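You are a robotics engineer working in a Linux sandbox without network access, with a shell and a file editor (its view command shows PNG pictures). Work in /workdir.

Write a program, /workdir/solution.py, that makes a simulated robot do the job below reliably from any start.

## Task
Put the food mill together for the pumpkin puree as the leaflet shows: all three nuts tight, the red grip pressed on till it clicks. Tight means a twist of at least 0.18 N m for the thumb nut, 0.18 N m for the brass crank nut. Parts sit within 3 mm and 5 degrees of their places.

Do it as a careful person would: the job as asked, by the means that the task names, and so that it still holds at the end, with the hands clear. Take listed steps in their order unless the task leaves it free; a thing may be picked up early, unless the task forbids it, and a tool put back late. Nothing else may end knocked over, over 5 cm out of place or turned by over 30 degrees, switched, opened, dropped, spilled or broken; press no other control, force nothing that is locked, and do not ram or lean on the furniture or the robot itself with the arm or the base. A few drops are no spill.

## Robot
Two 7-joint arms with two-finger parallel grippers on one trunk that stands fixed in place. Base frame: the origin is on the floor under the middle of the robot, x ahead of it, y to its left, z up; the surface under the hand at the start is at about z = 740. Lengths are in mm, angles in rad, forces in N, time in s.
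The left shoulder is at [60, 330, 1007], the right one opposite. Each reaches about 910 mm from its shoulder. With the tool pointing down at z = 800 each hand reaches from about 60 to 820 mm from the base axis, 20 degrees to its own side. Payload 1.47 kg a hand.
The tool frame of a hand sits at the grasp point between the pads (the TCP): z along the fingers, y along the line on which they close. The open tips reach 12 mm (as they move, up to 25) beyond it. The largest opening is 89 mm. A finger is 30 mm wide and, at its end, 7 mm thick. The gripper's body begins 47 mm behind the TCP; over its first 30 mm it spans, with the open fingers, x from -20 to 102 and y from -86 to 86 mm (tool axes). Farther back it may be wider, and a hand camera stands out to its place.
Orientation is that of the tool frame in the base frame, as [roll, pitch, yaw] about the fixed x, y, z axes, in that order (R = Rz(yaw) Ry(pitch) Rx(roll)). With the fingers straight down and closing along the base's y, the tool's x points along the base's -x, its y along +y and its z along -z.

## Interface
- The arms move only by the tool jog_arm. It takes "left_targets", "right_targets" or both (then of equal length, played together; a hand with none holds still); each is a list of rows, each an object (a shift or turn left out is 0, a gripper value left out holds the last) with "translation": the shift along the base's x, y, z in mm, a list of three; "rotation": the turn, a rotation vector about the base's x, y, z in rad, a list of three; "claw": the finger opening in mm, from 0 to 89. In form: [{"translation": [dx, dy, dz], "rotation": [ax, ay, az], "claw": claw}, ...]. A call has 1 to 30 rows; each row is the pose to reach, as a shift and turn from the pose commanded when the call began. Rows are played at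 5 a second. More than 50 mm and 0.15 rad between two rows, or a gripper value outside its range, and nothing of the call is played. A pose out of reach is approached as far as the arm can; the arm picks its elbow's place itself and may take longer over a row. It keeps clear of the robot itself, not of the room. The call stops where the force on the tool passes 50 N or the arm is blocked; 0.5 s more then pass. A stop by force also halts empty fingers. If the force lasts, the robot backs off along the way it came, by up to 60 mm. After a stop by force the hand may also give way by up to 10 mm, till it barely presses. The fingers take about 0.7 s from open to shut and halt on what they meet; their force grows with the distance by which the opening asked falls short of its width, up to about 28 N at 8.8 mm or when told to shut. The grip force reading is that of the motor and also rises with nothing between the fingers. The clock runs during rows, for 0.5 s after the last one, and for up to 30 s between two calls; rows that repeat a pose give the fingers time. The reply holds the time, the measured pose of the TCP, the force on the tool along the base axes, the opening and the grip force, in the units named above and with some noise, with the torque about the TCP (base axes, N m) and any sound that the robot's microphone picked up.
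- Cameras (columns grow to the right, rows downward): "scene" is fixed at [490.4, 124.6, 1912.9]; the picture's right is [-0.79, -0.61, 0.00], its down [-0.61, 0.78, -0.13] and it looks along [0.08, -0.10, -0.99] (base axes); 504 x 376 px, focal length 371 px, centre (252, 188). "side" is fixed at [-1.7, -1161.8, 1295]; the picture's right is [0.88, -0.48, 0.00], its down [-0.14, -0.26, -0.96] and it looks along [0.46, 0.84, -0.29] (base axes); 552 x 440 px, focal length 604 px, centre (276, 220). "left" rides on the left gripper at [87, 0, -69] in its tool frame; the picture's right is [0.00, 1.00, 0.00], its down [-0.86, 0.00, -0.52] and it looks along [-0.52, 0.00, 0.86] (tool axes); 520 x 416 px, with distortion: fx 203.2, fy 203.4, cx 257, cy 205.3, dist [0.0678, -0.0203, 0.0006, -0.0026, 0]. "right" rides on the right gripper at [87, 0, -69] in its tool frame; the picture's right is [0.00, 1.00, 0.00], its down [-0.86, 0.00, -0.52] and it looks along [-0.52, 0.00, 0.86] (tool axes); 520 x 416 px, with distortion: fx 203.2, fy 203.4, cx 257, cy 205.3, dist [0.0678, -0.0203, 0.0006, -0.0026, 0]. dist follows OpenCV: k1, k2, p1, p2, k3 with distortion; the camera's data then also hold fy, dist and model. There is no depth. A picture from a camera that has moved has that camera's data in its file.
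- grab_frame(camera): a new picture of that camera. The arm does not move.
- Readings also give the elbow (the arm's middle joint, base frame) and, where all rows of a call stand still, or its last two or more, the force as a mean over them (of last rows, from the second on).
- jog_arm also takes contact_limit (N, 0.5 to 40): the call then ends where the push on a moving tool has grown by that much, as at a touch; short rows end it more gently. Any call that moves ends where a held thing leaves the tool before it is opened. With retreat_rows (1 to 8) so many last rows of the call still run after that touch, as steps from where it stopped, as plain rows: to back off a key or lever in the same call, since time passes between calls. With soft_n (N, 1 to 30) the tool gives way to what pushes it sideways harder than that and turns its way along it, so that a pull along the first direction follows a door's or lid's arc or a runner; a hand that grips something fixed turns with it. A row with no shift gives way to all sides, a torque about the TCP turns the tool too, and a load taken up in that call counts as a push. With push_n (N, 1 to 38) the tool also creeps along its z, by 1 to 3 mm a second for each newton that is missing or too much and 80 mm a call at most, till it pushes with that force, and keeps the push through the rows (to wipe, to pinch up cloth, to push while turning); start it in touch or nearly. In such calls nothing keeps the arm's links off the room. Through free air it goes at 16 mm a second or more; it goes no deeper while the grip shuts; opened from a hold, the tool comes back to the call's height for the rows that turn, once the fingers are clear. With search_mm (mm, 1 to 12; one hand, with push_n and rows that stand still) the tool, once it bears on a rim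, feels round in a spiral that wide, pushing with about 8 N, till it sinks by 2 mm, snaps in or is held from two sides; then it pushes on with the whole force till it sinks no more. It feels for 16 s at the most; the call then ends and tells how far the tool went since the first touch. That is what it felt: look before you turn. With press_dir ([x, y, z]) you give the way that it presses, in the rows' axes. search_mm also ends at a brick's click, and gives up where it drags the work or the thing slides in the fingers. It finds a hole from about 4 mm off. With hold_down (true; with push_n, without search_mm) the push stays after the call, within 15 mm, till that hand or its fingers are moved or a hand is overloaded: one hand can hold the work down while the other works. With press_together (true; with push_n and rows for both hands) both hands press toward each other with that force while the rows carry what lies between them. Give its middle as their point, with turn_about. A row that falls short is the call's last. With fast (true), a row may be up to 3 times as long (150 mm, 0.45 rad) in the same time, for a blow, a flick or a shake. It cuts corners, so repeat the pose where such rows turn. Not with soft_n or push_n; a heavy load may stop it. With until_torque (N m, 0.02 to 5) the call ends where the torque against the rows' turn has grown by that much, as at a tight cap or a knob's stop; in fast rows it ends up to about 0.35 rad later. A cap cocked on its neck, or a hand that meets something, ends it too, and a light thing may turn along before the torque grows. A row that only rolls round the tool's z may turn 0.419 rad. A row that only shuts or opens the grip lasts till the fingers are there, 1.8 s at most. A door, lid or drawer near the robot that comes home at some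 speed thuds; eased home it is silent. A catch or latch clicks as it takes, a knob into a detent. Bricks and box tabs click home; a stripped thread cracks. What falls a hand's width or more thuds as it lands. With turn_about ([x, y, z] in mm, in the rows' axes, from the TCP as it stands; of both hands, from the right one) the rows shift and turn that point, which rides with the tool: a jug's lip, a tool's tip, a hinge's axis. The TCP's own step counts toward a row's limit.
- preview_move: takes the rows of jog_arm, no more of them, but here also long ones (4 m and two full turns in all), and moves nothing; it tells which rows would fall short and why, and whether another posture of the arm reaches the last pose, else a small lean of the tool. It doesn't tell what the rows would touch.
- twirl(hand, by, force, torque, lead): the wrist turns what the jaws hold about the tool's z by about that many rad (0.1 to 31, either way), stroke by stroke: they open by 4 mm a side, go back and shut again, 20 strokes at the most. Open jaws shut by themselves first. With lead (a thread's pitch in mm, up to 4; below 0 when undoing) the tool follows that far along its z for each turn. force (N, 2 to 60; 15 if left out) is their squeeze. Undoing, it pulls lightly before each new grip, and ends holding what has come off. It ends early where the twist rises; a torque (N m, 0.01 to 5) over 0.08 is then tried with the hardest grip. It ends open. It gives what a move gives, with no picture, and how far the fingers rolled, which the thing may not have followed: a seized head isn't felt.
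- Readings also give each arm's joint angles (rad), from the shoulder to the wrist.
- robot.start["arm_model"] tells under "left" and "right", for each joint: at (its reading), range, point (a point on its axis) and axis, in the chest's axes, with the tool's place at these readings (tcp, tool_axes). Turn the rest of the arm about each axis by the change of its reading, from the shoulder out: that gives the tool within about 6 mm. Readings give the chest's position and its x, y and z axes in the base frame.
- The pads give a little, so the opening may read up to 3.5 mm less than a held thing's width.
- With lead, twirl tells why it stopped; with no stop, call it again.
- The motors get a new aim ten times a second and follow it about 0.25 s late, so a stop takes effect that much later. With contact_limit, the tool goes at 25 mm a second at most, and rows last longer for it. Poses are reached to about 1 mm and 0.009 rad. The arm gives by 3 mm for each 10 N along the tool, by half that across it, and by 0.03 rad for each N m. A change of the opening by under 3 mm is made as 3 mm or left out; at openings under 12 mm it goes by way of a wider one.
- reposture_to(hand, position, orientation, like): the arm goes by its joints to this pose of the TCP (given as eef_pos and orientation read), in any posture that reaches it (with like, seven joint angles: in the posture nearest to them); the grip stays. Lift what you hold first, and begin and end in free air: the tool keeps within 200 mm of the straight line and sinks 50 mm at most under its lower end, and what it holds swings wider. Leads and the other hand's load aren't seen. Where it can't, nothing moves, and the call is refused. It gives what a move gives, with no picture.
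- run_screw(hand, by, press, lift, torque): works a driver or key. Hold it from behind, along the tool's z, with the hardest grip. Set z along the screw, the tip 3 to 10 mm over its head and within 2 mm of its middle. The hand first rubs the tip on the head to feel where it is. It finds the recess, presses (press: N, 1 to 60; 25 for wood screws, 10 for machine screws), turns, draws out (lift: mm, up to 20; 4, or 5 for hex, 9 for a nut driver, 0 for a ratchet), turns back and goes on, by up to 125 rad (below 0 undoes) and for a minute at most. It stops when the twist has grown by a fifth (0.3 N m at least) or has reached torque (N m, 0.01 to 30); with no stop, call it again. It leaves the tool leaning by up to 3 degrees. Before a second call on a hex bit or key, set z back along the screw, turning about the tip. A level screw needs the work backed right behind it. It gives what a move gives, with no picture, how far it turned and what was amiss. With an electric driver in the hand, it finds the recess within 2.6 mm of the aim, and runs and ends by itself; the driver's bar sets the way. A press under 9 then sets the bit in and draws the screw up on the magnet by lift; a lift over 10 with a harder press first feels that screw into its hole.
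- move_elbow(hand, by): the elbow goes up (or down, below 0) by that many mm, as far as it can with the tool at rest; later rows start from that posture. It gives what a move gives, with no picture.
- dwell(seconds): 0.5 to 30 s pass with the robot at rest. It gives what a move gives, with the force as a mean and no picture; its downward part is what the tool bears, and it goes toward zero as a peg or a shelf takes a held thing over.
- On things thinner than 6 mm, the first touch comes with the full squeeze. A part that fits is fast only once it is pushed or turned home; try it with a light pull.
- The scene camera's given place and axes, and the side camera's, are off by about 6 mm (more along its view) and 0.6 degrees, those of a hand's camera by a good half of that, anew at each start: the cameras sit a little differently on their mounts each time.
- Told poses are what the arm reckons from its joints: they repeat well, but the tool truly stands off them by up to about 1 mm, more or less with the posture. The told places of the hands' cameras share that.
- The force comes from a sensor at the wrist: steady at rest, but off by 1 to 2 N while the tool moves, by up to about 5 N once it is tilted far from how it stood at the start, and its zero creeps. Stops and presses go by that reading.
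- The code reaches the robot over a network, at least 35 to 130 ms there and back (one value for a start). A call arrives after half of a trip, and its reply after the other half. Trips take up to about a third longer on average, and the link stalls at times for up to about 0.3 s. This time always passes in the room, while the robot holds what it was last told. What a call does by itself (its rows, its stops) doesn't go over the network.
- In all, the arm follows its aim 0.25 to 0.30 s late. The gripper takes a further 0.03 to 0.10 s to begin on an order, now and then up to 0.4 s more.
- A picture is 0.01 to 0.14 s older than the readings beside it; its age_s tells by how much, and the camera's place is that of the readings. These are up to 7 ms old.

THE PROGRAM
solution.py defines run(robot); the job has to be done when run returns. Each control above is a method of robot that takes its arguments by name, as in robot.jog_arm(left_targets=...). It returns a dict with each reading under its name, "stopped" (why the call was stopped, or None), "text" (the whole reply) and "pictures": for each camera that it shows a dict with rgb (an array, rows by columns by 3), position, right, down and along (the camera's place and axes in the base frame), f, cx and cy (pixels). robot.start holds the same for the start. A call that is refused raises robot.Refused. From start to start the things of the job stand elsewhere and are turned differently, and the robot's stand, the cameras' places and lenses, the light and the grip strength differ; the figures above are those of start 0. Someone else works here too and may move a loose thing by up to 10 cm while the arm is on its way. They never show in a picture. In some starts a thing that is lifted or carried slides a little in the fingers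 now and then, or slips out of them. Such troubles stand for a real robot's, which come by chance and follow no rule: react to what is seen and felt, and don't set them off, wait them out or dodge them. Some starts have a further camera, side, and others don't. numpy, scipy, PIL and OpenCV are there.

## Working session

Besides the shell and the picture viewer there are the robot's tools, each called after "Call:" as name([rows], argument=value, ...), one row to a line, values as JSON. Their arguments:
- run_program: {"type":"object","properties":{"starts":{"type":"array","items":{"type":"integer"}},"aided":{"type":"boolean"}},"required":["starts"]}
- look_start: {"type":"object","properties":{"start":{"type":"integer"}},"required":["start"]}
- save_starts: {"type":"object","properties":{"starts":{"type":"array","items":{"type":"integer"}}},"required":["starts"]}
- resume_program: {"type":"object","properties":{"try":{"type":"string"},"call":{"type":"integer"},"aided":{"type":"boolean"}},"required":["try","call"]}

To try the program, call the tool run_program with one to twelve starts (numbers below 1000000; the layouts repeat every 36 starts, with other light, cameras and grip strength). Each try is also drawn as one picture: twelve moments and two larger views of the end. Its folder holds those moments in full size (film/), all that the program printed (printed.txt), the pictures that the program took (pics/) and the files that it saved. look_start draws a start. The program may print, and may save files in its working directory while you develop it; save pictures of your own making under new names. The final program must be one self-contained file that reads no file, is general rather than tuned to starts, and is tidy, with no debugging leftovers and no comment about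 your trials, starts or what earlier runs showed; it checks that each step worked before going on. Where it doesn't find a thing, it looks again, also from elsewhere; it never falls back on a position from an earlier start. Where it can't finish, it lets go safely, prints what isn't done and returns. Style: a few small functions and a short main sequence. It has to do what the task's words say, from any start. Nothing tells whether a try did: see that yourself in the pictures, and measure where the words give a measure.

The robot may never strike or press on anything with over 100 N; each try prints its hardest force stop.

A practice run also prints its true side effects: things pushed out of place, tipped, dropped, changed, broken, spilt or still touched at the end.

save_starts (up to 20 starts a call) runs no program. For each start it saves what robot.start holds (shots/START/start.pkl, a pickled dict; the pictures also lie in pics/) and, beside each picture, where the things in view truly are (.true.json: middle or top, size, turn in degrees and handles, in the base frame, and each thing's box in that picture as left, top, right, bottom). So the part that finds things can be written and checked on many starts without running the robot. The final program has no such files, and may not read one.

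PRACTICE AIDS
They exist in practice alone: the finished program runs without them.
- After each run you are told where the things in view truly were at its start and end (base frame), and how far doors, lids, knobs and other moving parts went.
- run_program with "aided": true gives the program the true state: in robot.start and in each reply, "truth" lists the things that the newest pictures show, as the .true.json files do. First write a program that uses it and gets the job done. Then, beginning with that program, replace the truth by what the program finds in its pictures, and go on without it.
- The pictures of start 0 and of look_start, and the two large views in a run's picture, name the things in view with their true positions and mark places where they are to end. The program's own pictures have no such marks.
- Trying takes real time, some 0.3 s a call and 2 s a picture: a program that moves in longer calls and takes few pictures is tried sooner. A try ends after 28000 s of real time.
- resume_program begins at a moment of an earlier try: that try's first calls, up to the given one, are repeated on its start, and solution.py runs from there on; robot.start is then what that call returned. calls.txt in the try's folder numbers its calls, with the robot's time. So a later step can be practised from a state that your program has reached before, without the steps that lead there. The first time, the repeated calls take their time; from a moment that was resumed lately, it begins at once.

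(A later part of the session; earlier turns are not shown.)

```bash
cd /workdir; cat src/10_geometry.py src/20_shapes.py; cat dev/ev.sh dev/seg.sh dev/tq.sh
```

```text
"""Assembles the food mill with both arms, guided by the hand cameras and the wrist forces.

Lengths are in mm and angles in rad. A pose is a 4 x 4 matrix. A part's origin lies at its
bottom, with z along its bore; the bowl's x runs along its studs, away from its handle.
"""
import re
from contextlib import suppress
from dataclasses import dataclass
from functools import lru_cache
from itertools import product

import cv2
import numpy as np
from numpy import arctan2, cos, hypot, pi, radians, sin
from numpy.linalg import inv, norm
from scipy.optimize import least_squares
from scipy.spatial.transform import Rotation

TABLE = 740.0
UP = np.array([0.0, 0.0, 1.0])
DOWN = np.diag([1.0, -1.0, -1.0, 1.0])


class Failed(Exception):
    """A step could not be done."""


# ---------------------------------------------------------------- geometry

def shift(x=0.0, y=0.0, z=0.0):
    pose = np.eye(4)
    pose[:3, 3] = x, y, z
    return pose


def turn(x=0.0, y=0.0, z=0.0):
    pose = np.eye(4)
    pose[:3, :3] = cv2.Rodrigues(np.array([x, y, z], float))[0]
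    return pose


def about(point, motion):
    """The motion, or each of a stack, made about this point instead of the origin."""
    return shift(*point) @ motion @ shift(*-np.array(point))


def rotation_vector(pose):
    return Rotation.from_matrix(pose[:3, :3]).as_rotvec()


def apply(pose, points):
    """Moves points by a pose, or by each of a stack of poses."""
    origin = pose[:3, 3] if pose.ndim == 2 else pose[:, None, :3, 3]
    return np.asarray(points) @ pose[..., :3, :3].swapaxes(-1, -2) + origin


def unit(vectors):
    return vectors / (norm(vectors, axis=-1, keepdims=True) + 1e-9)


def heading(vector):
    return arctan2(vector[..., 1], vector[..., 0])


def wrap(angle):
    return (angle + pi) % (2 * pi) - pi


def around(count):
    return np.arange(count) * 2 * pi / count


def spread(low, high, step):
    return np.linspace(low, high, 2 + int(abs(high - low) / step))


def tilt(pose):
    return np.arccos(np.clip(pose[..., 2, 2], -1, 1))


def twist(pose):
    """The heading of its x once it is set upright by the shortest way."""
    x, z = pose[..., :3, 0], pose[..., :3, 2]
    return heading(x - z * x[..., 2:] / (1 + z[..., 2:] + 1e-9))


# ---------------------------------------------------------------- shapes

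def line(*corners):
    """Points along a polyline, each with its direction: rows of six numbers."""
    rows = []
    for a, b in zip(np.array(corners, float), np.array(corners[1:], float)):
        count = int(np.clip(norm(b - a) / 2.5, 1, 12 + norm(b - a) / 12))
        steps = (np.arange(count)[:, None] + 0.5) / count
        rows.append(np.hstack([a + steps * (b - a), np.tile(unit(b - a), (count, 1))]))
    return np.vstack(rows)


def moved(pose, edges):
    return np.hstack([apply(pose, edges[:, :3]), edges[:, 3:] @ pose[:3, :3].T])


class Round:
    """A body of revolution about z (or a hole of that form), with sharp edges at the given rims."""

    def __init__(self, z, r, at=np.eye(4), hole=False, rims=(0, -1)):
        self.z, self.r = np.array(z, float), np.broadcast_to(r, len(z))
        self.at, self.back, self.hole = at, inv(at), hole
        self.rims = np.zeros((0, 6))
        for z, r in zip(self.z[list(rims)], self.r[list(rims)]):
            a = around(int(12 * np.sqrt(r / 2.5)))
            self.rims = np.r_[self.rims, np.c_[r * cos(a), r * sin(a), z + 0 * a, -sin(a), cos(a), 0 * a]]

    def edges(self, eye):
        rows, eye = [self.rims], apply(self.back, eye)
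        for i in range(0 if self.hole else len(self.z) - 1):
            z, r = self.z[i:i + 2], self.r[i:i + 2]
            graze = (r[0] + (r[1] - r[0]) / (z[1] - z[0]) * (eye[2] - z[0])) / (hypot(*eye[:2]) + 1e-9)
            if abs(graze) < 1:
                sides = heading(eye) + np.arccos(graze) * np.array([-1, 1])
                rows += [line(*np.c_[r * cos(a), r * sin(a), z]) for a in sides]
        return moved(self.at, np.vstack(rows))

    def skin(self, step):
        rings = [(z, np.interp(z, self.z, self.r)) for z in spread(self.z[0], self.z[-1], step)]
        rings += [(self.z[-1], r) for r in np.arange(0, self.r[-1], step) if self.r[-1] < 70]
        return apply(self.at, [(r * cos(a), r * sin(a), z) for z, r in rings for a in spread(0, 2 * pi, step / (r + 2))])

    def contains(self, points, margin):
        x, y, z = apply(self.back, points).T
        return ((z > self.z[0] - margin) & (z < self.z[-1] + margin)
                & (x * x + y * y < (np.interp(z, self.z, self.r) + margin) ** 2))


class Block:
    """A box (or a hole of that form)."""

    def __init__(self, x, y, z, at=np.eye(4), hole=False):
        self.low, self.high = np.sort([x, y, z]).T
        self.at, self.back, self.hole = at, inv(at), hole
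        self.corners = apply(at, list(product(x, y, z)))
        self.rims = np.vstack([line(self.corners[i], self.corners[i + step])
                               for step in (1, 2, 4) for i in range(8) if not i & step])

    def edges(self, eye):
        return self.rims

    def skin(self, step):
        points = np.array(list(product(*(spread(*ends, step) for ends in zip(self.low, self.high)))))
        return apply(self.at, points[((points == self.low) | (points == self.high)).any(1)])

    def contains(self, points, margin):
        points = apply(self.back, points)
        x, y, z = np.moveaxis(np.maximum(self.low - points, points - self.high), -1, 0)
        return np.maximum(np.maximum(x, y), z) < margin


class Wire:
    """The edge of a thin sheet."""
    hole = False

    def __init__(self, *corners):
        self.rims = line(*corners)

    def edges(self, eye):
        return self.rims

    def skin(self, step):
        return self.rims[:, :3]

    def contains(self, points, margin):
        return np.zeros(len(points), bool)


def bore(z, r, x=0):
    return Round(z, r, shift(x), hole=True)


@dataclass(eq=False)
class Thing:
    name: str
    shape: list
    middle: tuple           # a point on its axis, about where its bulk is
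    paint: str = None       # a colour that tells it from the rest
    yaws: tuple = (0,)      # the turns about its z that are told apart in a search
    tips: tuple = (0,)      # how far from upright it may come to rest, in degrees
    pose: np.ndarray = None
    mounted: bool = False
    done: bool = False      # mounted, and fastened if it has to be
    riders = ()             # the mounted parts that move with it

    def __post_init__(self):
        self.points = np.vstack([piece.skin(4) for piece in self.shape if not piece.hole])
        self.radius = norm(self.points - self.middle, axis=1).max()
        self.box = Block(*np.c_[self.points.min(0), self.points.max(0)])

    @property
    def place(self):
        return apply(self.pose, self.middle)

    def hides(self, points, eye):
        """Which points it hides from eye, all in its own frame."""
        start = np.maximum(norm(points - self.middle, axis=1) - self.radius, 0)
        steps = start[:, None] + np.r_[0.8, 1.3, 2, 3, 4.5, np.arange(6, min(2 * self.radius, 240), 3)]
        rays = points[:, None] + unit(eye - points)[:, None] * steps[..., None]
        hit = self.box.contains(rays, 0)
        rays, inside = rays[hit], np.zeros(hit.sum(), bool)
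        for piece in self.shape:
            inside = inside & ~piece.contains(rays, 0.2) if piece.hole else inside | piece.contains(rays, -0.2)
        hit[hit] = inside
        return hit.any(1)

    def outline(self, pose, eye):
        """The edges that show from eye when it is at pose, in its own frame."""
        eye = apply(inv(pose), eye)
        edges = np.vstack([piece.edges(eye) for piece in self.shape])
        return edges[~self.hides(edges[:, :3], eye)]


class Carrier(Thing):
    """The bowl or the crank. Its riders hide some of its edges; the bar and the grip add their own."""

    @property
    def riders(self):
        return [part for part in (PARTS if self is BOWL else [GRIP]) if part.mounted]

    def outline(self, pose, eye):
        edges, fixed = super().outline(pose, eye), BAR if self is BOWL else GRIP
        if fixed.mounted:
            at = inv(self.pose) @ fixed.pose
            edges = np.vstack([edges, moved(at, fixed.outline(pose @ at, eye))])
        for part in self.riders:
            back = inv(part.pose) @ self.pose
            edges = edges[~part.hides(apply(back, edges[:, :3]), apply(back @ inv(pose), eye))]
        return edges


def nut(name, paint):
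    return Thing(name, [Round((0, 5), 6, rims=(0,)), Round((5, 15), 12.6), bore((0, 15), 2.8)],
                 (0, 0, 9), paint, tips=(0, 45, 90))


HANDLE = turn(z=radians(145)) @ shift(z=99) @ turn(y=pi / 2)
STUD, PIN, CLIMB = 106, 66, 7.2
BLADE = [(55 * cos(a), 55 * sin(a), 1.6 + CLIMB * a) for a in np.linspace(0, radians(206), 40)]
BOWL = Carrier('bowl', [
    Round((29, 109.2), (65, 95.8), rims=(1,)), bore((33, 109.2), (62, 91.5)),
    Round((28, 33), 52.5, hole=True, rims=(1,)),
    Round((92, 115), 3.5, HANDLE, rims=()), Round((115, 200), 10.5, HANDLE),
    *[Block((91 * s, 118.7 * s), (-15, 15), (110, 113)) for s in (-1, 1)],
    *[Round((113, 131.5), 2.5, shift(STUD * s), rims=(1,)) for s in (-1, 1)],
    *[Round((0, 9), 6, turn(z=a) @ shift(96), rims=(1,)) for a in around(3) - pi / 2],
    *[Round((0, 50), 3.5, turn(z=a) @ shift(97, 0, 7) @ turn(y=-0.5), rims=()) for a in around(3) - pi / 2],
], (0, 0, 80), yaws=around(72))
DISC = Thing('sieve disc', [Round((0, 3.3), 60.5, rims=()), Round((3.3, 21), 9, rims=()),
                            Wire(*[(55.2 * cos(a), 55.2 * sin(a), 3.4) for a in spread(0, 2 * pi, 0.08)])], (0, 0, 5), 'dotted')
PADDLE = Thing('paddle', [
    Round((0, 29.7), 13.3, rims=(1,)), Round((29.7, 87.5), 5.8), Block((-3.7, 3.7), (-3.7, 3.7), (87.5, 97.8)),
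    Round((97.8, 108), 3, rims=(1,)), Wire(BLADE[0] * np.array([0.25, 0.25, 1]), *BLADE, BLADE[-1] * np.array([0.25, 0.25, 1])),
], (0, 0, 25), yaws=around(12), tips=(0, 15))
SLEEVE = Thing('sleeve', [Round((0, 47), 11), bore((0, 47), 6.2)], (0, 0, 23.5), 'white', tips=(0, 90))
BAR = Thing('cross bar', [Block((-119, 119), (-14, 14), (0, 6)), bore((0, 6), 6.3),
                          bore((0, 6), 3.5, -STUD), bore((0, 6), 3.5, STUD)], (0, 0, 3), yaws=around(72) / 2)
CRANK = Carrier('crank', [Block((-12.5, 78.5), (-12, 12), (0, 10)), Round((10, 25), 4, shift(PIN)),
                          Block((-3.85, 3.85), (-3.85, 3.85), (0, 10), hole=True)], (33, 0, 5), 'black', around(48))
GRIP = Thing('red grip', [Round((0, 14, 33, 42), (8.8, 10.7, 13.8, 10.5)), bore((0, 20), 4)], (0, 0, 24), 'red', tips=(0, 82))
THUMB_NUTS = nut('first thumb nut', 'black'), nut('second thumb nut', 'black')
BRASS_NUT = nut('brass nut', 'brass')
LEAFLETS = [Thing('leaflet', [Block((0, 3), (-210, 210), (0, 306), turn(y=radians(30)))], (0, 0, 0),
                  yaws=radians(np.arange(-12, 13, 1.5))) for _ in range(2)]
PARTS = DISC, PADDLE, BAR, CRANK, GRIP, BRASS_NUT, *THUMB_NUTS, SLEEVE
THINGS = BOWL, *LEAFLETS, *PARTS


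def fingertip(gap):
    """How far the fingers reach beyond the tool's origin."""
    return 55 * cos(np.arcsin((gap - 18.4) / 110)) - 30.2


@lru_cache
def hand_shape(gap):
    """Boxes round the two fingers, then round their links, the body, the camera and the wrist."""
    tip, half = fingertip(gap), gap / 2
    return [*[Block((-15, 15), (s * half, s * (half + 8)), (tip - 25, tip)) for s in (-1, 1)],
            *[Block((-15, 15), (s * half, s * (half + 16)), (tip - 60, tip - 25)) for s in (-1, 1)],
            *[Block((-18, 18), (s * half, s * (half + 40)), (tip - 90, tip - 55)) for s in (-1, 1)],
            Block((-20, 20), (-55, 55), (-77, -47)), Block((20, 104), (-18, 18), (-140, -47)),
            Block((-40, 40), (-55, 55), (-150, -77)), Block((-60, 45), (-42, 42), (-290, -100))]


#!/bin/bash
# ev.sh RUN START from to : events only
W=${W:-150} X="refit_mill|load match|TQ|> pick|= insert|> locate|FAILED in carry${X:+|$X}" /workdir/dev/seg.sh $1 $2 $3 $4 | grep -E '^ *[0-9]+ (=|>|FAILED|REF)'
#!/bin/bash
# seg.sh RUN START from to : log without looks, repostures and tracebacks
/workdir/dev/lg.sh $1 $2 $3 $4 | grep -E '^ *[0-9]+ t' | grep -v -E "look| rep |${X:-zzzz}" | sed -E 's/ Ey [-0-9.]+//; s/, / /g; s/\["stopped in row [0-9]+ \([a-z]+ hand\): //; s/ t[0-9]+ / /; s/refit_//'
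#!/bin/bash
grep -E 'TQ|> screw|FAILED in screw' /workdir/runs/$1_start$2/log.txt | sed -E 's/ +/ /g; s/ t[0-9]+ w[0-9]+//; s/ gap / g/; s/ bowl .*paddle/ p/; s/ TQ//; s/ tq//; s/ nut / n/; s/ crank / c/; s/ z / z/' | awk -v b=${3:-0} '/screw/{printf "\n%s\n",$0; next} {printf "%s %s %s %s %s %s %s%s %s|",$2,$3,$4,$5,$6,"",$7,$8,$9}'; echo
```

```bash
cd /workdir; grep -n FAILED runs/029_start50/log.txt | uniq -w 4 | cut -c1-160; grep -nE '> assemble|> insert|> fasten' runs/029_start50/log.txt | tail -6 | cut -c1-100; for s in 51 56 68; do echo $s; grep FAILED runs/029_start$s/log.txt | uniq -w 4 | cut -c1-120; done; cat dev/lg.sh
```

```text
785: 549 t967 w2616     FAILED in screw the brass nut is not in its place
786: 549 t967 w2616    FAILED in fasten_crank the brass nut is not in its place
909: 656 t1109 w2890     FAILED in locate the brass nut was not found
910: 656 t1109 w2890    FAILED in carry the brass nut was not found
1043: 773 t1258 w3137     FAILED in locate the brass nut was not found
1044: 773 t1258 w3137    FAILED in carry the brass nut was not found
1177: 890 t1408 w3386     FAILED in locate the brass nut was not found
1178: 890 t1408 w3386    FAILED in carry the brass nut was not found
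1311:1007 t1560 w3604     FAILED in locate the brass nut was not found
496: 340 t616 w1595   > fasten_bar 
594: 430 t748 w2022  > assemble crank
618: 445 t771 w2067    > insert 
644: 456 t789 w2110  > assemble brass nut
663: 468 t815 w2155    > insert 
758: 532 t932 w2558   > fasten_crank 
51
  52 t103 w204     FAILED in pick the fingers missed the sieve disc
 649 t1024 w2936    FAILED in carry the red grip is not seen on its seat
56
  58 t106 w209     FAILED in insert the sieve disc slipped out of the fingers
68
 523 t886 w2258     FAILED in pick the fingers do not get round the crank
 547 t921 w2326     FAILED in pick the fingers do not get round the crank
 571 t960 w2401     FAILED in pick the fingers do not get round the crank
 595 t995 w2479     FAILED in pick the fingers do not get round the crank
 626 t1039 w2552     FAILED in pick the fingers do not get round the crank
#!/bin/bash
# lg.sh RUN START from to : compact log
awk -v a=${3:-0} -v b=${4:-99999} '($1+0>=a && $1+0<=b) || $1 !~ /^[0-9]+$/' /workdir/runs/$1_start$2/log.txt | sed -E "s/ T \[[^]]*\]//; s/ q \[[^]]*\]//; s/ +/ /g; s/\[ /[/g; s/ \]/]/g; s/the force on the tool changed by as much as was asked.*/TOUCH/; s/'contact_limit'/cl/; s/ w[0-9]+ / /" | cut -c1-${W:-200}
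```

```bash
cd /workdir; W=170 dev/seg.sh 029 50 456 552
```

```text
 456 = mill True m0.52/333 bowl [722.1 109.5 806.] y-99.5 t0.0 ERR [0.1 -1.5 0.] (y-99 t0)
 456 = part True m0.52/118 crank [701.8 53.7 872.5] y-100.5 t4.7 ERR [0.8 -2.3 -1.5] (y-100 t2)
 456 = sits True crank
 456 = assemble DONE crank
 456 > assemble brass nut
 456 > locate brass nut
 457 . l 2 [704.3 70. 955.2] [180. -1.3 -99.2] F [-0.5 -0.3 0.1] g 41.9 
 460 . r 2 [560.4 -143.4 943.1] [179.6 -25.7 0.] F [0.3 -0.3 0.3] g 88.7 
 463 = find 0.64 brass nut [636.2 -68. 756.3] y-10.1 t14.4 ERR [-0.8 -3. 1.3] (y-115 t0)
 463 = settle brass nut [636.2 -68. 756.3] y-10.1 t14.4 ERR [-0.8 -3. 1.3] (y-115 t0)
 463 = plan_carry 1.35 right lean 23>32 yaw 82>35 goal [707.9 86.4 879.]
 463 > pick brass nut
 465 . r 2 [620.4 -89.5 829.8] [170.5 -20.3 84.] F [0.2 -0.4 -0.2] g 43.1 
 467 . r 17 {cl: 4} [632. -71.3 779.3] [169.7 -22.7 84.4] F [0.3 -0.4 0.2] g 43.7 
 468 . r 2 [632.1 -71.3 779.8] [169.6 -22.7 84.4] F [0.6 -0.2 0.8] g 24.8 
 468 = pick m0.52 gap 24.8 brass nut [636.6 -67.7 755.6] y-10.6 t13.2 ERR [-0.4 -2.7 0.6] (y-115 t0)
 468 > insert 
 469 . r 5 [632.5 -71.7 931.8] [169.9 -22.5 84.2] F [0.2 -0.1 -0.6] g 24.8 
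 471 . r 2 [701.1 81.4 939.2] [179.8 -32.6 35.5] F [0.3 -0.2 -0.4] g 24.8 
 472 = load from [-9.7 -0.3 30.5] moved [-1. 0.5 -2.4] [0.5 -13. 0.5] brass nut [707.8 85.6 917.] y-54.9 t12.9 ERR [-1.2 -3.4 1.] (y-164 t12)
 472 load match 0.40/40
 472 = mill True m0.57/337 bowl [720.9 109.8 806.] y-99.3 t0.0 ERR [-1.1 -1.2 0.] (y-99 t0)
 472 = part True m0.47/78 paddle [726.4 83. 830.6] y-99.7 t0.5 ERR [4.4 -3. 0.6] (y-99 t0)
 473 . r 3 [702.2 75.9 918.] [178.4 -45.4 36.4] F [0.5 0.0 -0.3] g 24.8 
 474 . r 10 {cl: 4} [702.7 75.5 910.5] [178.4 -45.6 36.4] F [0.2 -0.3 0.7] g 24.8 TOUCH
 475 . r 1 [702.7 75.7 920.3] [178.4 -45.6 36.4] F [0.4 -0.1 -0.4] g 24.8 
 475 = gauge brass nut [713.5 82.4 901.4] y-54.9 t0.2 ERR [4.5 -6.6 -14.6] (y-164 t12)
 476 = load from [-10. 0.2 27.5] moved [3.2 -0.8 1.7] [0.1 10.3 0.1] brass nut [714.7 84.3 902.3] y-54.7 t10.4 ERR [-0.3 -1.7 2.3] (y-164 t23)
 476 load match 0.47/49
 476 = mill True m0.62/274 bowl [721.1 109.5 806.] y-99.3 t0.0 ERR [-0.9 -1.5 0.] (y-99 t0)
 476 = part True m0.67/29 paddle [725.3 82.2 830.5] y-99.6 t0.6 ERR [3.3 -3.8 0.5] (y-99 t0)
 477 . r 3 [700.2 79. 917.6] [178.4 -34.9 36.8] F [0.5 -0.2 -0.2] g 24.8 
 478 . r 11 {cl: 4} [700.5 79.1 915.4] [178.4 -35.3 36.8] F [0.3 -0.4 0.8] g 24.8 TOUCH
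 478 > pass_rim above 8.5
 479 . r 2 [699.6 78.9 917.9] [178.6 -34.7 36.2] F [0.5 0.0 -0.6] g 24.8 
 480 . r 5 {cl: 4} [700.3 79.2 915.3] [178.3 -35.5 36.3] F [0.1 -0.5 0.9] g 24.8 TOUCH
 481 . r 16 {'push_n': 4} [701.3 78.5 915.] [178.3 -35.7 36.3] F [-0.1 -1.2 4.1] g 24.8 
 482 . r 2 [700.8 78.9 917.8] [178.6 -35. 36.2] F [0.3 -0.1 -0.5] g 24.8 
 483 . r 5 {cl: 4} [702.1 77.6 915.1] [178.5 -35.4 36.6] F [0.2 -0.3 0.7] g 24.8 TOUCH
 484 . r 16 {'push_n': 4} [702.6 77.7 915.3] [178.5 -35.6 36.6] F [0.0 -0.7 3.9] g 24.8 
 485 . r 2 [697.6 79.4 916.7] [178.8 -34.8 36.5] F [0.3 -0.1 -0.4] g 24.8 
 486 . r 5 {cl: 4} [698.6 79.1 911.2] [178.5 -35.3 36.1] F [0.2 0.1 -0.3] g 24.8 
 486 = pass_rim True above 4.3
 487 . r 8 {cl: 4} [698.6 79.1 910.1] [178.5 -35.3 36.1] F [0.0 -0.2 0.5] g 24.8 TOUCH
 487 > pass_rim above 3.2
 488 . r 2 [699. 79.1 911.7] [178.7 -35.1 36.1] F [-2.7 -0.4 -0.1] g 24.8 
 489 . r 5 {cl: 4} [698.9 79.5 910.1] [178.1 -35.2 37.] F [-2.7 -0.5 0.2] g 24.8 TOUCH
 490 . r 16 {'push_n': 4} [699. 80.5 909.2] [178. -35.5 37.1] F [-2.7 -0.4 3.6] g 24.5 
 491 . r 2 [699.7 79.5 909.6] [179.1 -34.9 36.1] F [-1.6 2.7 -1.0] g 24.5 
 492 . r 4 {cl: 4} [699.7 79.6 909.6] [179.1 -34.9 35.9] F [-0.8 0.7 0.6] g 24.5 TOUCH
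 493 . r 16 {'push_n': 4} [699.7 79.8 909.5] [179.1 -35.1 35.9] F [-2.2 0.4 4.3] g 23.9 
 494 . r 2 [698. 80.3 909.7] [178.5 -35. 36.2] F [2.6 2.5 -2.1] g 23.9 
 495 . r 4 {cl: 4} [698. 80.1 909.6] [178.7 -35.2 36.2] F [0.5 1.1 0.5] g 23.9 TOUCH
 496 . r 16 {'push_n': 4} [698.2 80.6 909.4] [178.7 -35.5 36.2] F [-0.3 0.6 4.2] g 23.9 
 497 . r 2 [698.2 80.2 909.6] [178.9 -35.1 36.3] F [0.4 2.8 -0.9] g 23.9 
 498 . r 4 {cl: 4} [699.7 79.9 909.5] [178.9 -34.9 36.4] F [-0.1 0.8 0.5] g 23.9 TOUCH
 499 . r 16 {'push_n': 4} [699.5 80.1 909.4] [179.1 -35.2 36.3] F [-0.9 0.3 4.4] g 23.9 
 500 . r 2 [700.9 80.3 909.9] [179. -34.6 36.1] F [-3.0 1.5 -0.1] g 23.9 
 501 . r 4 {cl: 4} [701.1 80.1 909.9] [178.9 -35.1 36.5] F [-2.6 0.2 0.4] g 23.9 TOUCH
 502 . r 16 {'push_n': 4} [700.2 80.7 909.5] [178.9 -35.3 36.5] F [-3.8 -0.1 5.1] g 23.9 
 503 . r 2 [697.4 79.7 909.7] [178.5 -35.4 36.3] F [3.6 3.6 -1.9] g 23.9 
 504 . r 4 {cl: 4} [697.3 79.8 909.4] [178.5 -35.2 36.3] F [3.9 4.9 1.1] g 23.9 
 505 . r 16 {'push_n': 4} [697.3 80. 909.2] [178.4 -35.2 36.4] F [2.3 3.7 2.9] g 23.9 
 505 = pass_rim False above 2.3
 505 = lower False above 2.3
 506 . r 3 [696.9 77.3 928.5] [178.4 -34.6 36.3] F [0.6 0.3 -2.2] g 23.9 
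 507 = load from [-6.8 -0.6 29.3] moved [-0.5 0.3 0.1] [-0. -0.4 -0.1] brass nut [705.9 83.3 907.7] y-54.7 t1.0 ERR [-0.1 -0.7 3.7] (y-166 t0)
 507 load match 0.63/48
 507 = mill True m0.61/313 bowl [713.8 100.5 806.] y-98.1 t0.0 ERR [-0.2 -0.5 0.] (y-98 t0)
 507 = part True m0.60/55 paddle [719.4 73.2 830.6] y-98.5 t0.7 ERR [5.4 -2.8 0.6] (y-99 t0)
 508 . r 2 [696.5 67. 918.9] [178.5 -35.9 37.3] F [0.3 -0.2 -0.7] g 23.9 
 509 . r 10 {cl: 4} [697.2 67. 914.8] [178.6 -35.7 37.8] F [-0.2 -0.3 0.6] g 23.9 TOUCH
 510 . r 1 [696.9 67. 924.6] [178.6 -35.7 37.8] F [0.0 0.1 -0.4] g 23.9 
 510 = gauge brass nut [706. 73.5 901.4] y-53.1 t0.1 ERR [-0. -10.5 -2.6] (y-166 t0)
 511 = load from [-8.8 -0.3 31.5] moved [-0.3 0.5 -0.1] [-0.1 -0.3 -0.3] brass nut [706.1 73. 901.4] y-53.0 t0.3 ERR [0.1 -1. -0.6] (y-165 t1)
 511 load match 0.63/49
 511 = mill True m0.60/311 bowl [713.2 100. 806.] y-98.2 t0.0 ERR [-0.8 -1. 0.] (y-98 t0)
 511 = part True m0.66/59 paddle [719.2 73.1 830.6] y-98.7 t0.8 ERR [5.2 -2.9 0.6] (y-99 t0)
 512 . r 2 [693.8 70.1 920.6] [178.6 -35.8 36.8] F [0.3 -0.1 -0.4] g 23.9 
 513 . r 11 {cl: 4} [694. 70.3 914.8] [178.6 -36. 36.8] F [0.2 -0.2 0.9] g 23.9 TOUCH
 513 > pass_rim above 5.1
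 514 . r 2 [693.8 69.7 917.7] [179.3 -35.7 36.8] F [0.5 -0.2 -0.2] g 23.9 
 515 . r 5 {cl: 4} [694.1 69.9 914.8] [179.3 -35.9 36.8] F [0.1 -0.3 0.5] g 23.9 TOUCH
 516 . r 16 {'push_n': 4} [694.6 70. 914.8] [179.3 -36.2 36.8] F [-0.3 -0.6 4.0] g 23.9 
 517 . r 2 [695.1 69.9 915.9] [178.8 -35.7 37.1] F [0.3 -0.2 -0.4] g 23.9 
 518 . r 5 {cl: 4} [695.4 70. 914.9] [178.8 -36. 37.1] F [0.1 -0.2 0.6] g 23.9 TOUCH
 519 . r 16 {'push_n': 4} [696.1 69.9 914.7] [178.8 -36.3 37.1] F [-0.5 -0.4 3.9] g 23.9 
 520 . r 2 [691.8 70.2 916.] [178.8 -35.9 37.1] F [0.2 0.1 -0.4] g 23.9 
 521 . r 5 {cl: 4} [692.6 70.8 914.6] [178.8 -36.2 37.1] F [0.0 -0.5 0.8] g 23.9 TOUCH
 522 . r 16 {'push_n': 4} [693. 71. 914.6] [178.8 -36.4 37.1] F [-0.5 -0.4 4.2] g 23.9 
 523 . r 2 [692.4 69.9 916.9] [179.1 -35.6 36.9] F [0.1 0.0 -0.4] g 23.9 
 524 . r 5 {cl: 4} [694.9 69.9 914.4] [178.7 -36.1 37.1] F [0.2 -0.6 0.5] g 23.9 TOUCH
 525 . r 16 {'push_n': 4} [695.3 69.9 914.5] [178.7 -36.4 37.1] F [-1.0 -0.7 4.7] g 23.9 
 526 . r 2 [695.6 69.9 916.8] [179. -35.7 36.9] F [0.2 0.0 -0.4] g 23.9 
 527 . r 5 {cl: 4} [697.4 70. 914.7] [179.1 -36. 36.9] F [-0.3 -0.3 0.6] g 23.9 TOUCH
 528 . r 16 {'push_n': 4} [698.2 69.6 910.7] [178.9 -36.4 36.9] F [1.2 -0.8 3.4] g 23.9 
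 528 = pass_rim True above 1.0
 529 . r 6 {cl: 4} [698.6 68.9 910.9] [179. -35.9 36.8] F [0.8 -0.3 0.7] g 23.9 TOUCH
 529 = lower True above 1.2
 530 . r 4 [697.3 69.6 911.1] [179.1 -35.5 37.1] F [0.2 -0.3 0.2] g 42.5 
 530 = insert 
 531 . r 5 [696.9 69.5 956.2] [179.1 -35.5 37.1] F [-0.1 -0.2 0.1] g 42.5 
 532 = mill True m0.58/312 bowl [713. 100.2 806.] y-98.2 t0.0 ERR [-1. -0.8 -0.] (y-98 t0)
 532 = part True m0.32/59 brass nut [700.9 77.2 886.5] y-98.7 t0.1 ERR [-51.1 17.2 94.5] (y-15 t160)
 532 = sits True brass nut
 532 > fasten_crank 
 532 > set_crank 
 533 . r 2 [697.9 69.7 972.5] [179.2 -35.5 37.1] F [0.2 -0.2 -0.1] g 42.5 
 536 . l 2 [628.5 156.3 963.5] [179.8 -26. -0.2] F [-0.6 0.0 0.3] g 88.7 
 539 = mill True m0.61/898 bowl [713.9 100. 806.] y-98.4 t0.0 ERR [-0.1 -1. -0.] (y-98 t0)
 539 = part True m0.58/207 crank [694.5 44.2 872.9] y-101.0 t4.7 ERR [0.5 -1.8 -1.1] (y-101 t3)
 539 = set_crank SET
 540 . l 2 [628.1 -4.1 980.7] [-180. -25.8 0.1] F [-0.3 0.1 0.4] g 88.7 
 543 . r 2 [645.8 -39.5 914.5] [-174.3 -67.8 44.] F [0.0 0.1 0.0] g 30.4 
 544 = mill True m0.54/340 bowl [713.1 99.9 806.] y-98.2 t0.0 ERR [-0.9 -1.1 -0.] (y-98 t0)
 544 = part True m0.42/118 crank [693. 43. 875.7] y-102.3 t0.4 ERR [-1. -3. 1.7] (y-101 t3)
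 545 . r 16 {cl: 4} [676.2 0.2 900.7] [-179.7 -64.6 47.4] F [0.1 -0.1 -0.1] g 30.4 
 546 . r 2 [676.1 0.2 900.7] [-179.7 -64.6 47.4] F [0.2 0.2 0.1] g 8.1 
 546 > screw left arc 16 pitch 0
 548 . l 2 [704.2 76.8 935.5] [-179.9 0. 54.7] F [-0.6 -0.2 0.3] g 43.1 
 549 = mill True m0.59/311 bowl [713.8 100.1 806.] y-98.6 t0.0 ERR [-0.2 -0.9 -0.] (y-98 t0)
 549 = part False m0.11/59 brass nut [701.6 77.2 886.5] y-99.0 t0.1 ERR [-50.4 17.2 94.5] (y-14 t159)
 549 FAILED in screw the brass nut is not in its place
 549 FAILED in fasten_crank the brass nut is not in its place
 550 . l 4 [704.2 76.8 935.6] [-179.9 0. 54.7] F [-0.5 -0.2 0.2] g 61.1 
 551 . l 2 [704.3 76.4 959.1] [179.9 0.2 54.7] F [-0.7 -0.4 -0.1] g 61.1 
```

```bash
cd /workdir; for s in 50 51 54 56 57 61 66; do echo == $s; grep -E 'refit_part.* paddle|DONE (cross|crank)' runs/029_start$s/log.txt | sed -E 's/ +/ /g; s/ t[0-9]+ w[0-9]+//; s/= refit_part //; s/ paddle \[[^]]*\]//' | tail -12 | cut -c1-90; done
```

```text
== 50
 88 True m0.62/233 y-90.4 t0.4 ERR [ 1.8 -0.3 0. ] (y-90 t0)
 104 True m0.47/68 y-90.5 t0.3 ERR [ 5.5 -0.8 0.3] (y-90 t0)
 106 True m0.59/69 y-90.6 t0.6 ERR [ 6.6 -1.9 0.4] (y-90 t0)
 168 = assemble DONE cross bar
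 436 True m0.49/264 y-99.6 t0.3 ERR [ 1.3 -2.7 0.3] (y-99 t0)
 449 True m0.58/49 y-99.7 t0.3 ERR [ 1.4 -2.9 0.2] (y-99 t0)
 451 True m0.54/41 y-99.6 t0.4 ERR [ 1.2 -2.3 0.2] (y-99 t0)
 456 = assemble DONE crank
 472 True m0.47/78 y-99.7 t0.5 ERR [ 4.4 -3. 0.6] (y-99 t0)
 476 True m0.67/29 y-99.6 t0.6 ERR [ 3.3 -3.8 0.5] (y-99 t0)
 507 True m0.60/55 y-98.5 t0.7 ERR [ 5.4 -2.8 0.6] (y-99 t0)
 511 True m0.66/59 y-98.7 t0.8 ERR [ 5.2 -2.9 0.6] (y-99 t0)
== 51
 108 True m0.63/254 y-89.6 t0.9 ERR [ 2.7 0.9 -0.2] (y-90 t0)
 123 True m0.61/250 y-89.5 t0.8 ERR [ 2.8 1.2 -0.3] (y-90 t0)
 125 True m0.60/229 y-89.7 t1.0 ERR [ 2.7 1.1 -0.4] (y-90 t0)
 159 = assemble DONE cross bar
 413 True m0.52/276 y-93.0 t1.0 ERR [ 2.8 1.3 -0.8] (y-93 t0)
 429 True m0.72/44 y-92.7 t1.1 ERR [ 0.9 1.3 -0.8] (y-93 t0)
 431 True m0.66/35 y-92.7 t1.1 ERR [ 0.7 0.6 -0.8] (y-93 t0)
 436 = assemble DONE crank
 452 True m0.61/125 y-93.0 t0.6 ERR [ 3. 1.2 -0.7] (y-93 t0)
 456 True m0.71/113 y-93.1 t0.7 ERR [ 3. 0.9 -0.7] (y-93 t0)
 673 True m0.67/154 y-92.5 t0.5 ERR [ 2.8 1. -1.1] (y-92 t1)
 686 True m0.66/159 y-93.7 t0.7 ERR [ 2.4 1.5 -0.3] (y-94 t0)
== 54
 86 True m0.67/251 y-89.4 t1.2 ERR [ 1.4 1.9 -0.5] (y-89 t0)
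 102 True m0.63/251 y-89.5 t0.5 ERR [ 0.7 -0.5 -0.4] (y-89 t0)
 104 True m0.64/226 y-89.3 t0.4 ERR [ 0.7 -0.3 -0.6] (y-89 t0)
 131 = assemble DONE cross bar
 395 True m0.48/280 y-94.9 t0.6 ERR [ 0.6 -0.4 -1. ] (y-95 t0)
 409 True m0.49/118 y-94.4 t0.7 ERR [ 0.4 0.1 -1. ] (y-95 t0)
 411 True m0.56/80 y-94.4 t1.1 ERR [ 1. 0.4 -1.1] (y-95 t0)
 416 = assemble DONE crank
 433 True m0.67/136 y-95.0 t0.9 ERR [ 1.3 1.3 -1.1] (y-95 t0)
 437 True m0.64/138 y-95.5 t0.9 ERR [ 1.4 0.9 -1.1] (y-95 t0)
 645 True m0.61/166 y-91.2 t0.9 ERR [ 0.7 0.3 -0.3] (y-91 t1)
 661 True m0.61/160 y-95.5 t0.8 ERR [ 0.2 0.9 -0.4] (y-96 t1)
== 56
 103 True m0.70/241 y-90.3 t0.9 ERR [ 1.2 1.2 -0.4] (y-90 t0)
 105 True m0.72/220 y-90.4 t0.9 ERR [ 1.5 1.4 -0.5] (y-90 t0)
 166 = assemble DONE cross bar
 423 True m0.64/264 y-102.1 t0.6 ERR [ 1.1 -0.2 -1.3] (y-102 t0)
 453 True m0.62/266 y-102.1 t0.4 ERR [ 1.1 -0.3 -1.6] (y-102 t0)
 472 True m0.66/111 y-101.8 t0.4 ERR [ 0.9 0.3 -1.5] (y-102 t0)
 474 True m0.65/83 y-101.9 t0.5 ERR [ 0.5 0.4 -1.4] (y-102 t0)
 479 = assemble DONE crank
 494 True m0.70/146 y-102.7 t0.5 ERR [ 1.4 0.1 -1.6] (y-102 t0)
 498 True m0.70/141 y-103.2 t0.4 ERR [ 1.3 0.1 -1.5] (y-102 t0)
 928 True m0.76/144 y-97.6 t1.0 ERR [ 0.3 0.5 -0.4] (y-96 t2)
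 941 True m0.77/146 y-100.0 t1.0 ERR [ 0.7 0.7 -0.9] (y-101 t2)
== 57
 89 True m0.59/250 y-90.0 t0.9 ERR [ 3.5 1.4 -0.3] (y-90 t0)
 105 True m0.62/248 y-90.2 t0.7 ERR [ 3.3 0.8 -0.3] (y-90 t0)
 107 True m0.64/225 y-90.2 t0.6 ERR [ 3.3 0.8 -0.4] (y-90 t0)
 142 = assemble DONE cross bar
 402 True m0.58/267 y-99.1 t0.8 ERR [ 3. 0. -1.1] (y-99 t0)
 420 True m0.53/123 y-98.7 t0.7 ERR [ 0.8 1.8 -1. ] (y-99 t0)
 422 True m0.47/104 y-98.5 t0.7 ERR [ 1. 2.1 -1.1] (y-99 t0)
 427 = assemble DONE crank
 443 True m0.64/151 y-99.2 t0.6 ERR [ 3. 0.7 -1.1] (y-99 t0)
 447 True m0.61/160 y-99.5 t0.7 ERR [ 3.1 0.5 -1.1] (y-99 t0)
 694 True m0.77/144 y-99.0 t1.2 ERR [ 1.9 0.8 -1.1] (y-99 t2)
== 61
 88 True m0.65/251 y-89.4 t1.2 ERR [ 3.5 -0.5 -0.5] (y-89 t0)
 103 True m0.62/251 y-89.2 t1.0 ERR [ 2.9 0.3 -0.4] (y-89 t0)
 105 True m0.60/227 y-89.1 t1.3 ERR [ 3.1 0.3 -0.7] (y-89 t0)
 137 = assemble DONE cross bar
 414 True m0.52/284 y-93.6 t1.1 ERR [ 2.3 0.9 -1.2] (y-94 t0)
 445 True m0.55/281 y-93.6 t0.6 ERR [ 2.1 1. -1.5] (y-94 t0)
 459 True m0.62/103 y-93.4 t1.0 ERR [ 1.8 0.4 -1.6] (y-94 t0)
 461 True m0.69/75 y-93.5 t1.1 ERR [ 1.6 0.6 -1.6] (y-94 t0)
 466 = assemble DONE crank
 482 True m0.60/147 y-94.6 t0.8 ERR [ 2.1 0.5 -1.5] (y-94 t0)
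 486 True m0.67/130 y-94.8 t0.8 ERR [ 2.5 0.4 -1.5] (y-94 t0)
 775 True m0.59/151 y-97.1 t1.1 ERR [ 3.1 1. -1.8] (y-99 t1)
== 66
 91 True m0.52/240 y-90.3 t0.6 ERR [ 1. -0.1 -0.4] (y-91 t0)
 107 True m0.69/205 y-90.8 t0.6 ERR [ 1.6 0.4 -0.4] (y-91 t0)
 109 True m0.75/180 y-91.0 t0.4 ERR [ 1.7 0.4 -0.3] (y-91 t0)
 137 = assemble DONE cross bar
 419 True m0.57/267 y-95.5 t0.8 ERR [ 1.6 0.2 -1. ] (y-95 t0)
 436 True m0.65/34 y-95.6 t0.7 ERR [ 3.4 -0. -0.9] (y-95 t0)
 438 True m0.63/36 y-95.7 t0.7 ERR [ 3.2 -0. -0.9] (y-95 t0)
 443 = assemble DONE crank
 459 True m0.65/146 y-95.8 t0.6 ERR [ 1.7 -0.1 -0.8] (y-95 t0)
 463 True m0.62/135 y-95.9 t0.7 ERR [ 1.9 0.1 -0.9] (y-95 t0)
 744 True m0.79/146 y-94.0 t1.2 ERR [ 0.9 0.6 -1.1] (y-94 t2)
```

```bash
cd /workdir; cat dev/v2.py; cat src/30_vision.py
```

```text
exec(open('/workdir/dev/lib.py').read())
# v2.py run:start:n:name:size ...  (crop round the thing's true place)
NM={'BOWL':'food mill bowl','DISC':'sieve disc','PADDLE':'mill paddle','BAR':'cross bar','CRANK':'mill crank','GRIP':'crank grip','BRASS_NUT':'brass crank nut','SLEEVE':'bearing sleeve','0':'thumb nut','1':'thumb nut'}
ims=[]
for a in sys.argv[1:]:
    run,s,n,name,size=a.split(':'); n=int(n); size=float(size)
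    v=views_of(run,s,[n])[n]; restore(v)
    if ',' in name: c=np.array(eval(name),float); t=None
    else:
        t=globals()[name] if name in globals() else THUMB_NUTS[int(name)]
        T=v.rec['truth'][NM[name]]; c=np.array(min(T,key=lambda x:norm(np.array(x['centre'])-(t.place if t.pose is not None else 0)))['centre'])
    u=v.project(c); k=400/size; A=np.array([[k,0,200-u[0]*k],[0,k,200-u[1]*k]])
    im=cv2.warpAffine(v.lens['rgb'][...,::-1],A,(400,400),flags=cv2.INTER_CUBIC)
    if t is not None and t.pose is not None:
        for q in v.project(apply(t.pose,shown_edges(t,t.pose,v,known(t))[:,:3]))*k+A[:,2]: cv2.circle(im,tuple(np.round(q*8).astype(int)),8,(0,255,0),-1,cv2.LINE_AA,3)
    cv2.putText(im,a,(5,15),0,.5,(0,255,255)); ims.append(im)
sheet(ims,min(len(ims),3))
# ---------------------------------------------------------------- pictures

class View:
    """A picture from a hand camera."""

    def __init__(self, picture, arm):
        self.lens, self.arm, self.tool = picture, arm, arm.pose
        self.told = shift(*picture['position'])
        self.told[:3, :3] = Rotation.from_matrix(np.c_[picture['right'], picture['down'], picture['along']]).as_matrix()
        self.image = cv2.GaussianBlur(picture['rgb'].astype(np.float32), (0, 0), 0.7)
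        self.clear = np.zeros(self.image.shape[:2], np.uint8)
        self.clear[3:int(0.82 * len(self.clear)), 3:-3] = 1
        for block in hand_shape(arm.gap)[:6]:
            corners = self.project(apply(self.tool, block.corners)).astype(np.int32)
            cv2.fillConvexPoly(self.clear, cv2.convexHull(corners), 0)
        self.clear = cv2.erode(self.clear, np.ones((5, 5)))
        self.paints = paints(self.image, self.clear)
        self.dots = cv2.GaussianBlur(np.dstack([20 * self.paints['dotted']] * 3), (0, 0), 1)

    @property
    def camera(self):
        return self.told @ self.arm.camera_error

    @property
    def eye(self):
        return self.camera[:3, 3]

    def project(self, points):
        x, y, z = np.moveaxis(apply(inv(self.camera), points), -1, 0)
        x, y = x / np.maximum(z, 1), y / np.maximum(z, 1)
        k1, k2, p1, p2 = self.lens.get('dist', (0, 0, 0, 0))[:4]
        r = np.minimum(x * x + y * y, 3)
        radial = 1 + k1 * r + k2 * r * r
        u = x * radial + 2 * p1 * x * y + p2 * (r + 2 * x * x)
        v = y * radial + 2 * p2 * x * y + p1 * (r + 2 * y * y)
        return np.stack([u * self.lens['f'] + self.lens['cx'],
                         v * self.lens.get('fy', self.lens['f']) + self.lens['cy']], -1)

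    def blank(self, mask, thing):
        """Clears the pixels of mask that the thing covers."""
        for piece in thing.shape:
            points = apply(thing.pose, piece.edges(apply(inv(thing.pose), self.eye))[:, :3])
            points = points[unit(points - self.eye) @ self.camera[:3, 2] > 0.4]
            if len(points):
                cv2.fillConvexPoly(mask, cv2.convexHull(self.project(points).round().astype(np.int32)), 0)

    def sees(self, points, others):
        """Which points lie in the picture, behind neither the fingers nor other things."""
        seen = sample(self.clear, self.project(points)[None], cv2.INTER_NEAREST)[0] > 0
        for thing in others:
            toward = thing.place - self.eye
            near = seen & (norm(np.cross(unit(points - self.eye), toward), axis=1) < thing.radius)
            if near.any():
                back = inv(thing.pose)
                seen[near] = ~thing.hides(apply(back, points[near]), apply(back, self.eye))
        return seen


def sample(image, pixels, method=cv2.INTER_LINEAR):
    return cv2.remap(image, pixels.astype(np.float32), None, method)


def ramp(value, low, high):
    return np.clip((value - low) / (high - low), 0, 1)


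def dotted(image, clear):
    """Where small dark spots lie close together."""
    light = cv2.GaussianBlur(np.log(image.mean(2) + 15), (0, 0), 0.8)
    xx, xy, yy = (cv2.Sobel(light, -1, *order) for order in ((2, 0), (1, 1), (0, 2)))
    spots = ramp((xx + yy) / 2 - hypot((xx - yy) / 2, xy), 0.07, 0.12) * clear
    return cv2.morphologyEx(spots, cv2.MORPH_CLOSE, cv2.getStructuringElement(cv2.MORPH_ELLIPSE, (19, 19)))


def paints(image, clear):
    """How black, white, red, brass and dotted each pixel looks, from 0 to 1."""
    white = np.median(image[clear > 0], axis=0)
    r, g, b = np.moveaxis(image * white.mean() / white + 4, -1, 0)
    light = np.maximum(r, g)
    ground = cv2.morphologyEx(cv2.medianBlur(light, 5), cv2.MORPH_CLOSE, np.ones((45, 45)))
    shade = cv2.morphologyEx(cv2.medianBlur(np.minimum(light, 255).astype(np.uint8), 15), cv2.MORPH_OPEN, np.ones((35, 35)))
    grey = ramp(r / b, 1.7, 1.3)
    return {'black': ramp(light / ground, 0.65, 0.45) * grey,
            'white': ramp(light / np.maximum(shade, 1.08 * white.mean()), 1.1, 1.3) * grey,
            'red': ramp(r / g, 1.7, 2.3),
            'brass': ramp(g / b, 1.9, 2.6),
            'dotted': dotted(image, clear)}


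def edge_field(image, faint):
    """The edges as complex numbers: at twice the angle of their run, and of size a half where they are so faint."""
    level = cv2.blur(image.mean(2), (5, 5)) + 15
    square = ((np.gradient(image, axis=0) + 1j * np.gradient(image, axis=1)) ** 2).sum(2) / level ** 2
    return -square / (abs(square) + faint ** 2)


def edge_offsets(view, thing, edges, reach):
    """For each model edge point: its pixel, its normal, and the offset and quality of the edge seen there."""
    pixels = view.project(edges[:, :3])
    along = unit(view.project(edges[:, :3] + 0.1 * edges[:, 3:]) - pixels)
    normal = along[:, ::-1] * (-1, 1)
    steps = np.arange(-reach - 1, reach + 1.1, 0.5)
    across = pixels[:, None] + normal[:, None] * steps[:, None]
    image = view.dots if thing.paint == 'dotted' else view.image
    left, mid, right = (sample(image, across + side * along[:, None], cv2.INTER_CUBIC) for side in (-1, 0, 1))
    profile = (left + mid + right) / 3
    level = profile.mean((1, 2))[:, None] + 15
    slope = norm(profile[:, 2:] - profile[:, :-2], axis=2) / level
    skew = norm(right - left, axis=2)[:, 1:-1] / 2 / level
    quality = np.clip((slope ** 2 - 2 * skew ** 2) / (slope ** 2 + 0.06 ** 2), 0, 1)[:, 1:-1]
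    peaks = (slope[:, 1:-1] >= slope[:, :-2]) & (slope[:, 1:-1] > slope[:, 2:])
    merit = peaks * quality * slope[:, 1:-1] ** 0.3 * np.exp(-(steps[2:-2] / reach) ** 2)
    rows, best = np.arange(len(edges)), merit.argmax(1)
    a, b, c = (slope[rows, best + k] for k in range(3))
    offset = steps[best + 2] + 0.25 * np.clip((a - c) / np.minimum(a - 2 * b + c, -1e-6), -1, 1)
    return pixels, normal, offset, (peaks * quality)[rows, best]


def shown_edges(thing, pose, view, others):
    edges = thing.outline(pose, view.eye)
    return edges[view.sees(apply(pose, edges[:, :3]), others)]


def match(thing, pose, views, others=()):
    """The share of the thing's edges, at this pose, that the views bear out; and how many points that rests on."""
    found = [np.zeros(0)]
    for view in views:
        edges = shown_edges(thing, pose, view, others)
        if len(edges):
            _, _, offset, quality = edge_offsets(view, thing, moved(pose, edges), 2)
            found.append(quality * np.exp(-(offset / 1.1) ** 2))
    found = np.concatenate(found)
    return found.sum() / (len(found) + 10), len(found)


def fit(thing, pose, views, others=(), slack=(20, 20, 20, 1, 1, 1), axes=np.eye(3),
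        reaches=(5, 4, 3, 2, 2, 1.5), calibrate=None):
    """Moves a pose till the thing's edges lie on those in the views.

    slack is how far it may shift along and turn about the axes. The camera of the arm
    named by calibrate is corrected along with it.
    """
    stiffness = np.diag(1 / np.r_[slack, [4, 4, 4, 0.01, 0.01, 0.01] if calibrate else []] ** 2)
    total = np.zeros(len(stiffness))
    for step, reach in enumerate(reaches):
        if step % 2 == 0:
            shown = [shown_edges(thing, pose, view, others) for view in views]
        middle = apply(pose, thing.middle)
        matrix, pull = stiffness.copy(), -stiffness @ total
        for view, edges in zip(views, shown):
            if len(edges) == 0:
                continue
            edges = moved(pose, edges)
            points = edges[:, :3]
            pixels, normal, offset, quality = edge_offsets(view, thing, edges, reach)
            weight = quality * np.maximum(1 - (offset / reach) ** 2, 0) ** 2
            slope = ((view.project(points + 0.01 * np.eye(3)[:, None]) - pixels) * normal).sum(2).T * 100
            columns = [slope @ axes, np.cross(points - middle, slope) @ axes]
            if calibrate:
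                own = -view.camera[:3, :3] * (view.arm is calibrate)
                columns += [slope @ own, np.cross(points - view.eye, slope) @ own]
            jacobian = np.hstack(columns)
            matrix += jacobian.T @ (jacobian * weight[:, None])
            pull += jacobian.T @ (weight * offset)
        change = np.linalg.solve(matrix, pull)
        total += change
        pose = shift(*axes @ change[:3]) @ about(middle, turn(*axes @ change[3:6])) @ pose
        if calibrate:
            calibrate.camera_error = calibrate.camera_error @ shift(*change[6:9]) @ turn(*change[9:])
    return pose




def best_fit(thing, starts, views, others, slack):
    """The best match that a fit from any of these poses comes to, and its pose."""
    poses = [fit(thing, start, views, others, slack) for start in starts]
    return max(((match(thing, pose, views, others)[0], pose) for pose in poses), key=lambda found: found[0])


def likeliest(thing, pose, views, others, changes, count):
    """Of the poses that these changes make of pose, so many whose edges run best along those in the views."""
    total = np.zeros(len(changes))
    for view in views:
        edges = moved(pose, shown_edges(thing, pose, view, others))
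        if len(edges):
            edges = edges[::len(edges) // 150 + 1]
            run = unit(view.project(edges[:, :3] + 0.1 * edges[:, 3:]) - view.project(edges[:, :3])) @ (1j, 1)
            field = edge_field(view.image, 0.04) * view.clear
            field = cv2.GaussianBlur(np.dstack([field.real, field.imag]).astype(np.float32), (0, 0), 1)
            total += (sample(field, view.project(apply(changes, edges[:, :3]))) @ (1, -1j) @ run ** 2).real
    return changes[total.argsort()[::-1][:count]] @ pose
```

```bash
cd /workdir; export OMP_NUM_THREADS=1; python dev/v2.py 029:50:104:PADDLE:200 029:50:472:PADDLE:200 029:50:476:PADDLE:200 029:50:507:PADDLE:200 029:50:511:PADDLE:200 029:50:532:PADDLE:200
```

```text
(no output)
```

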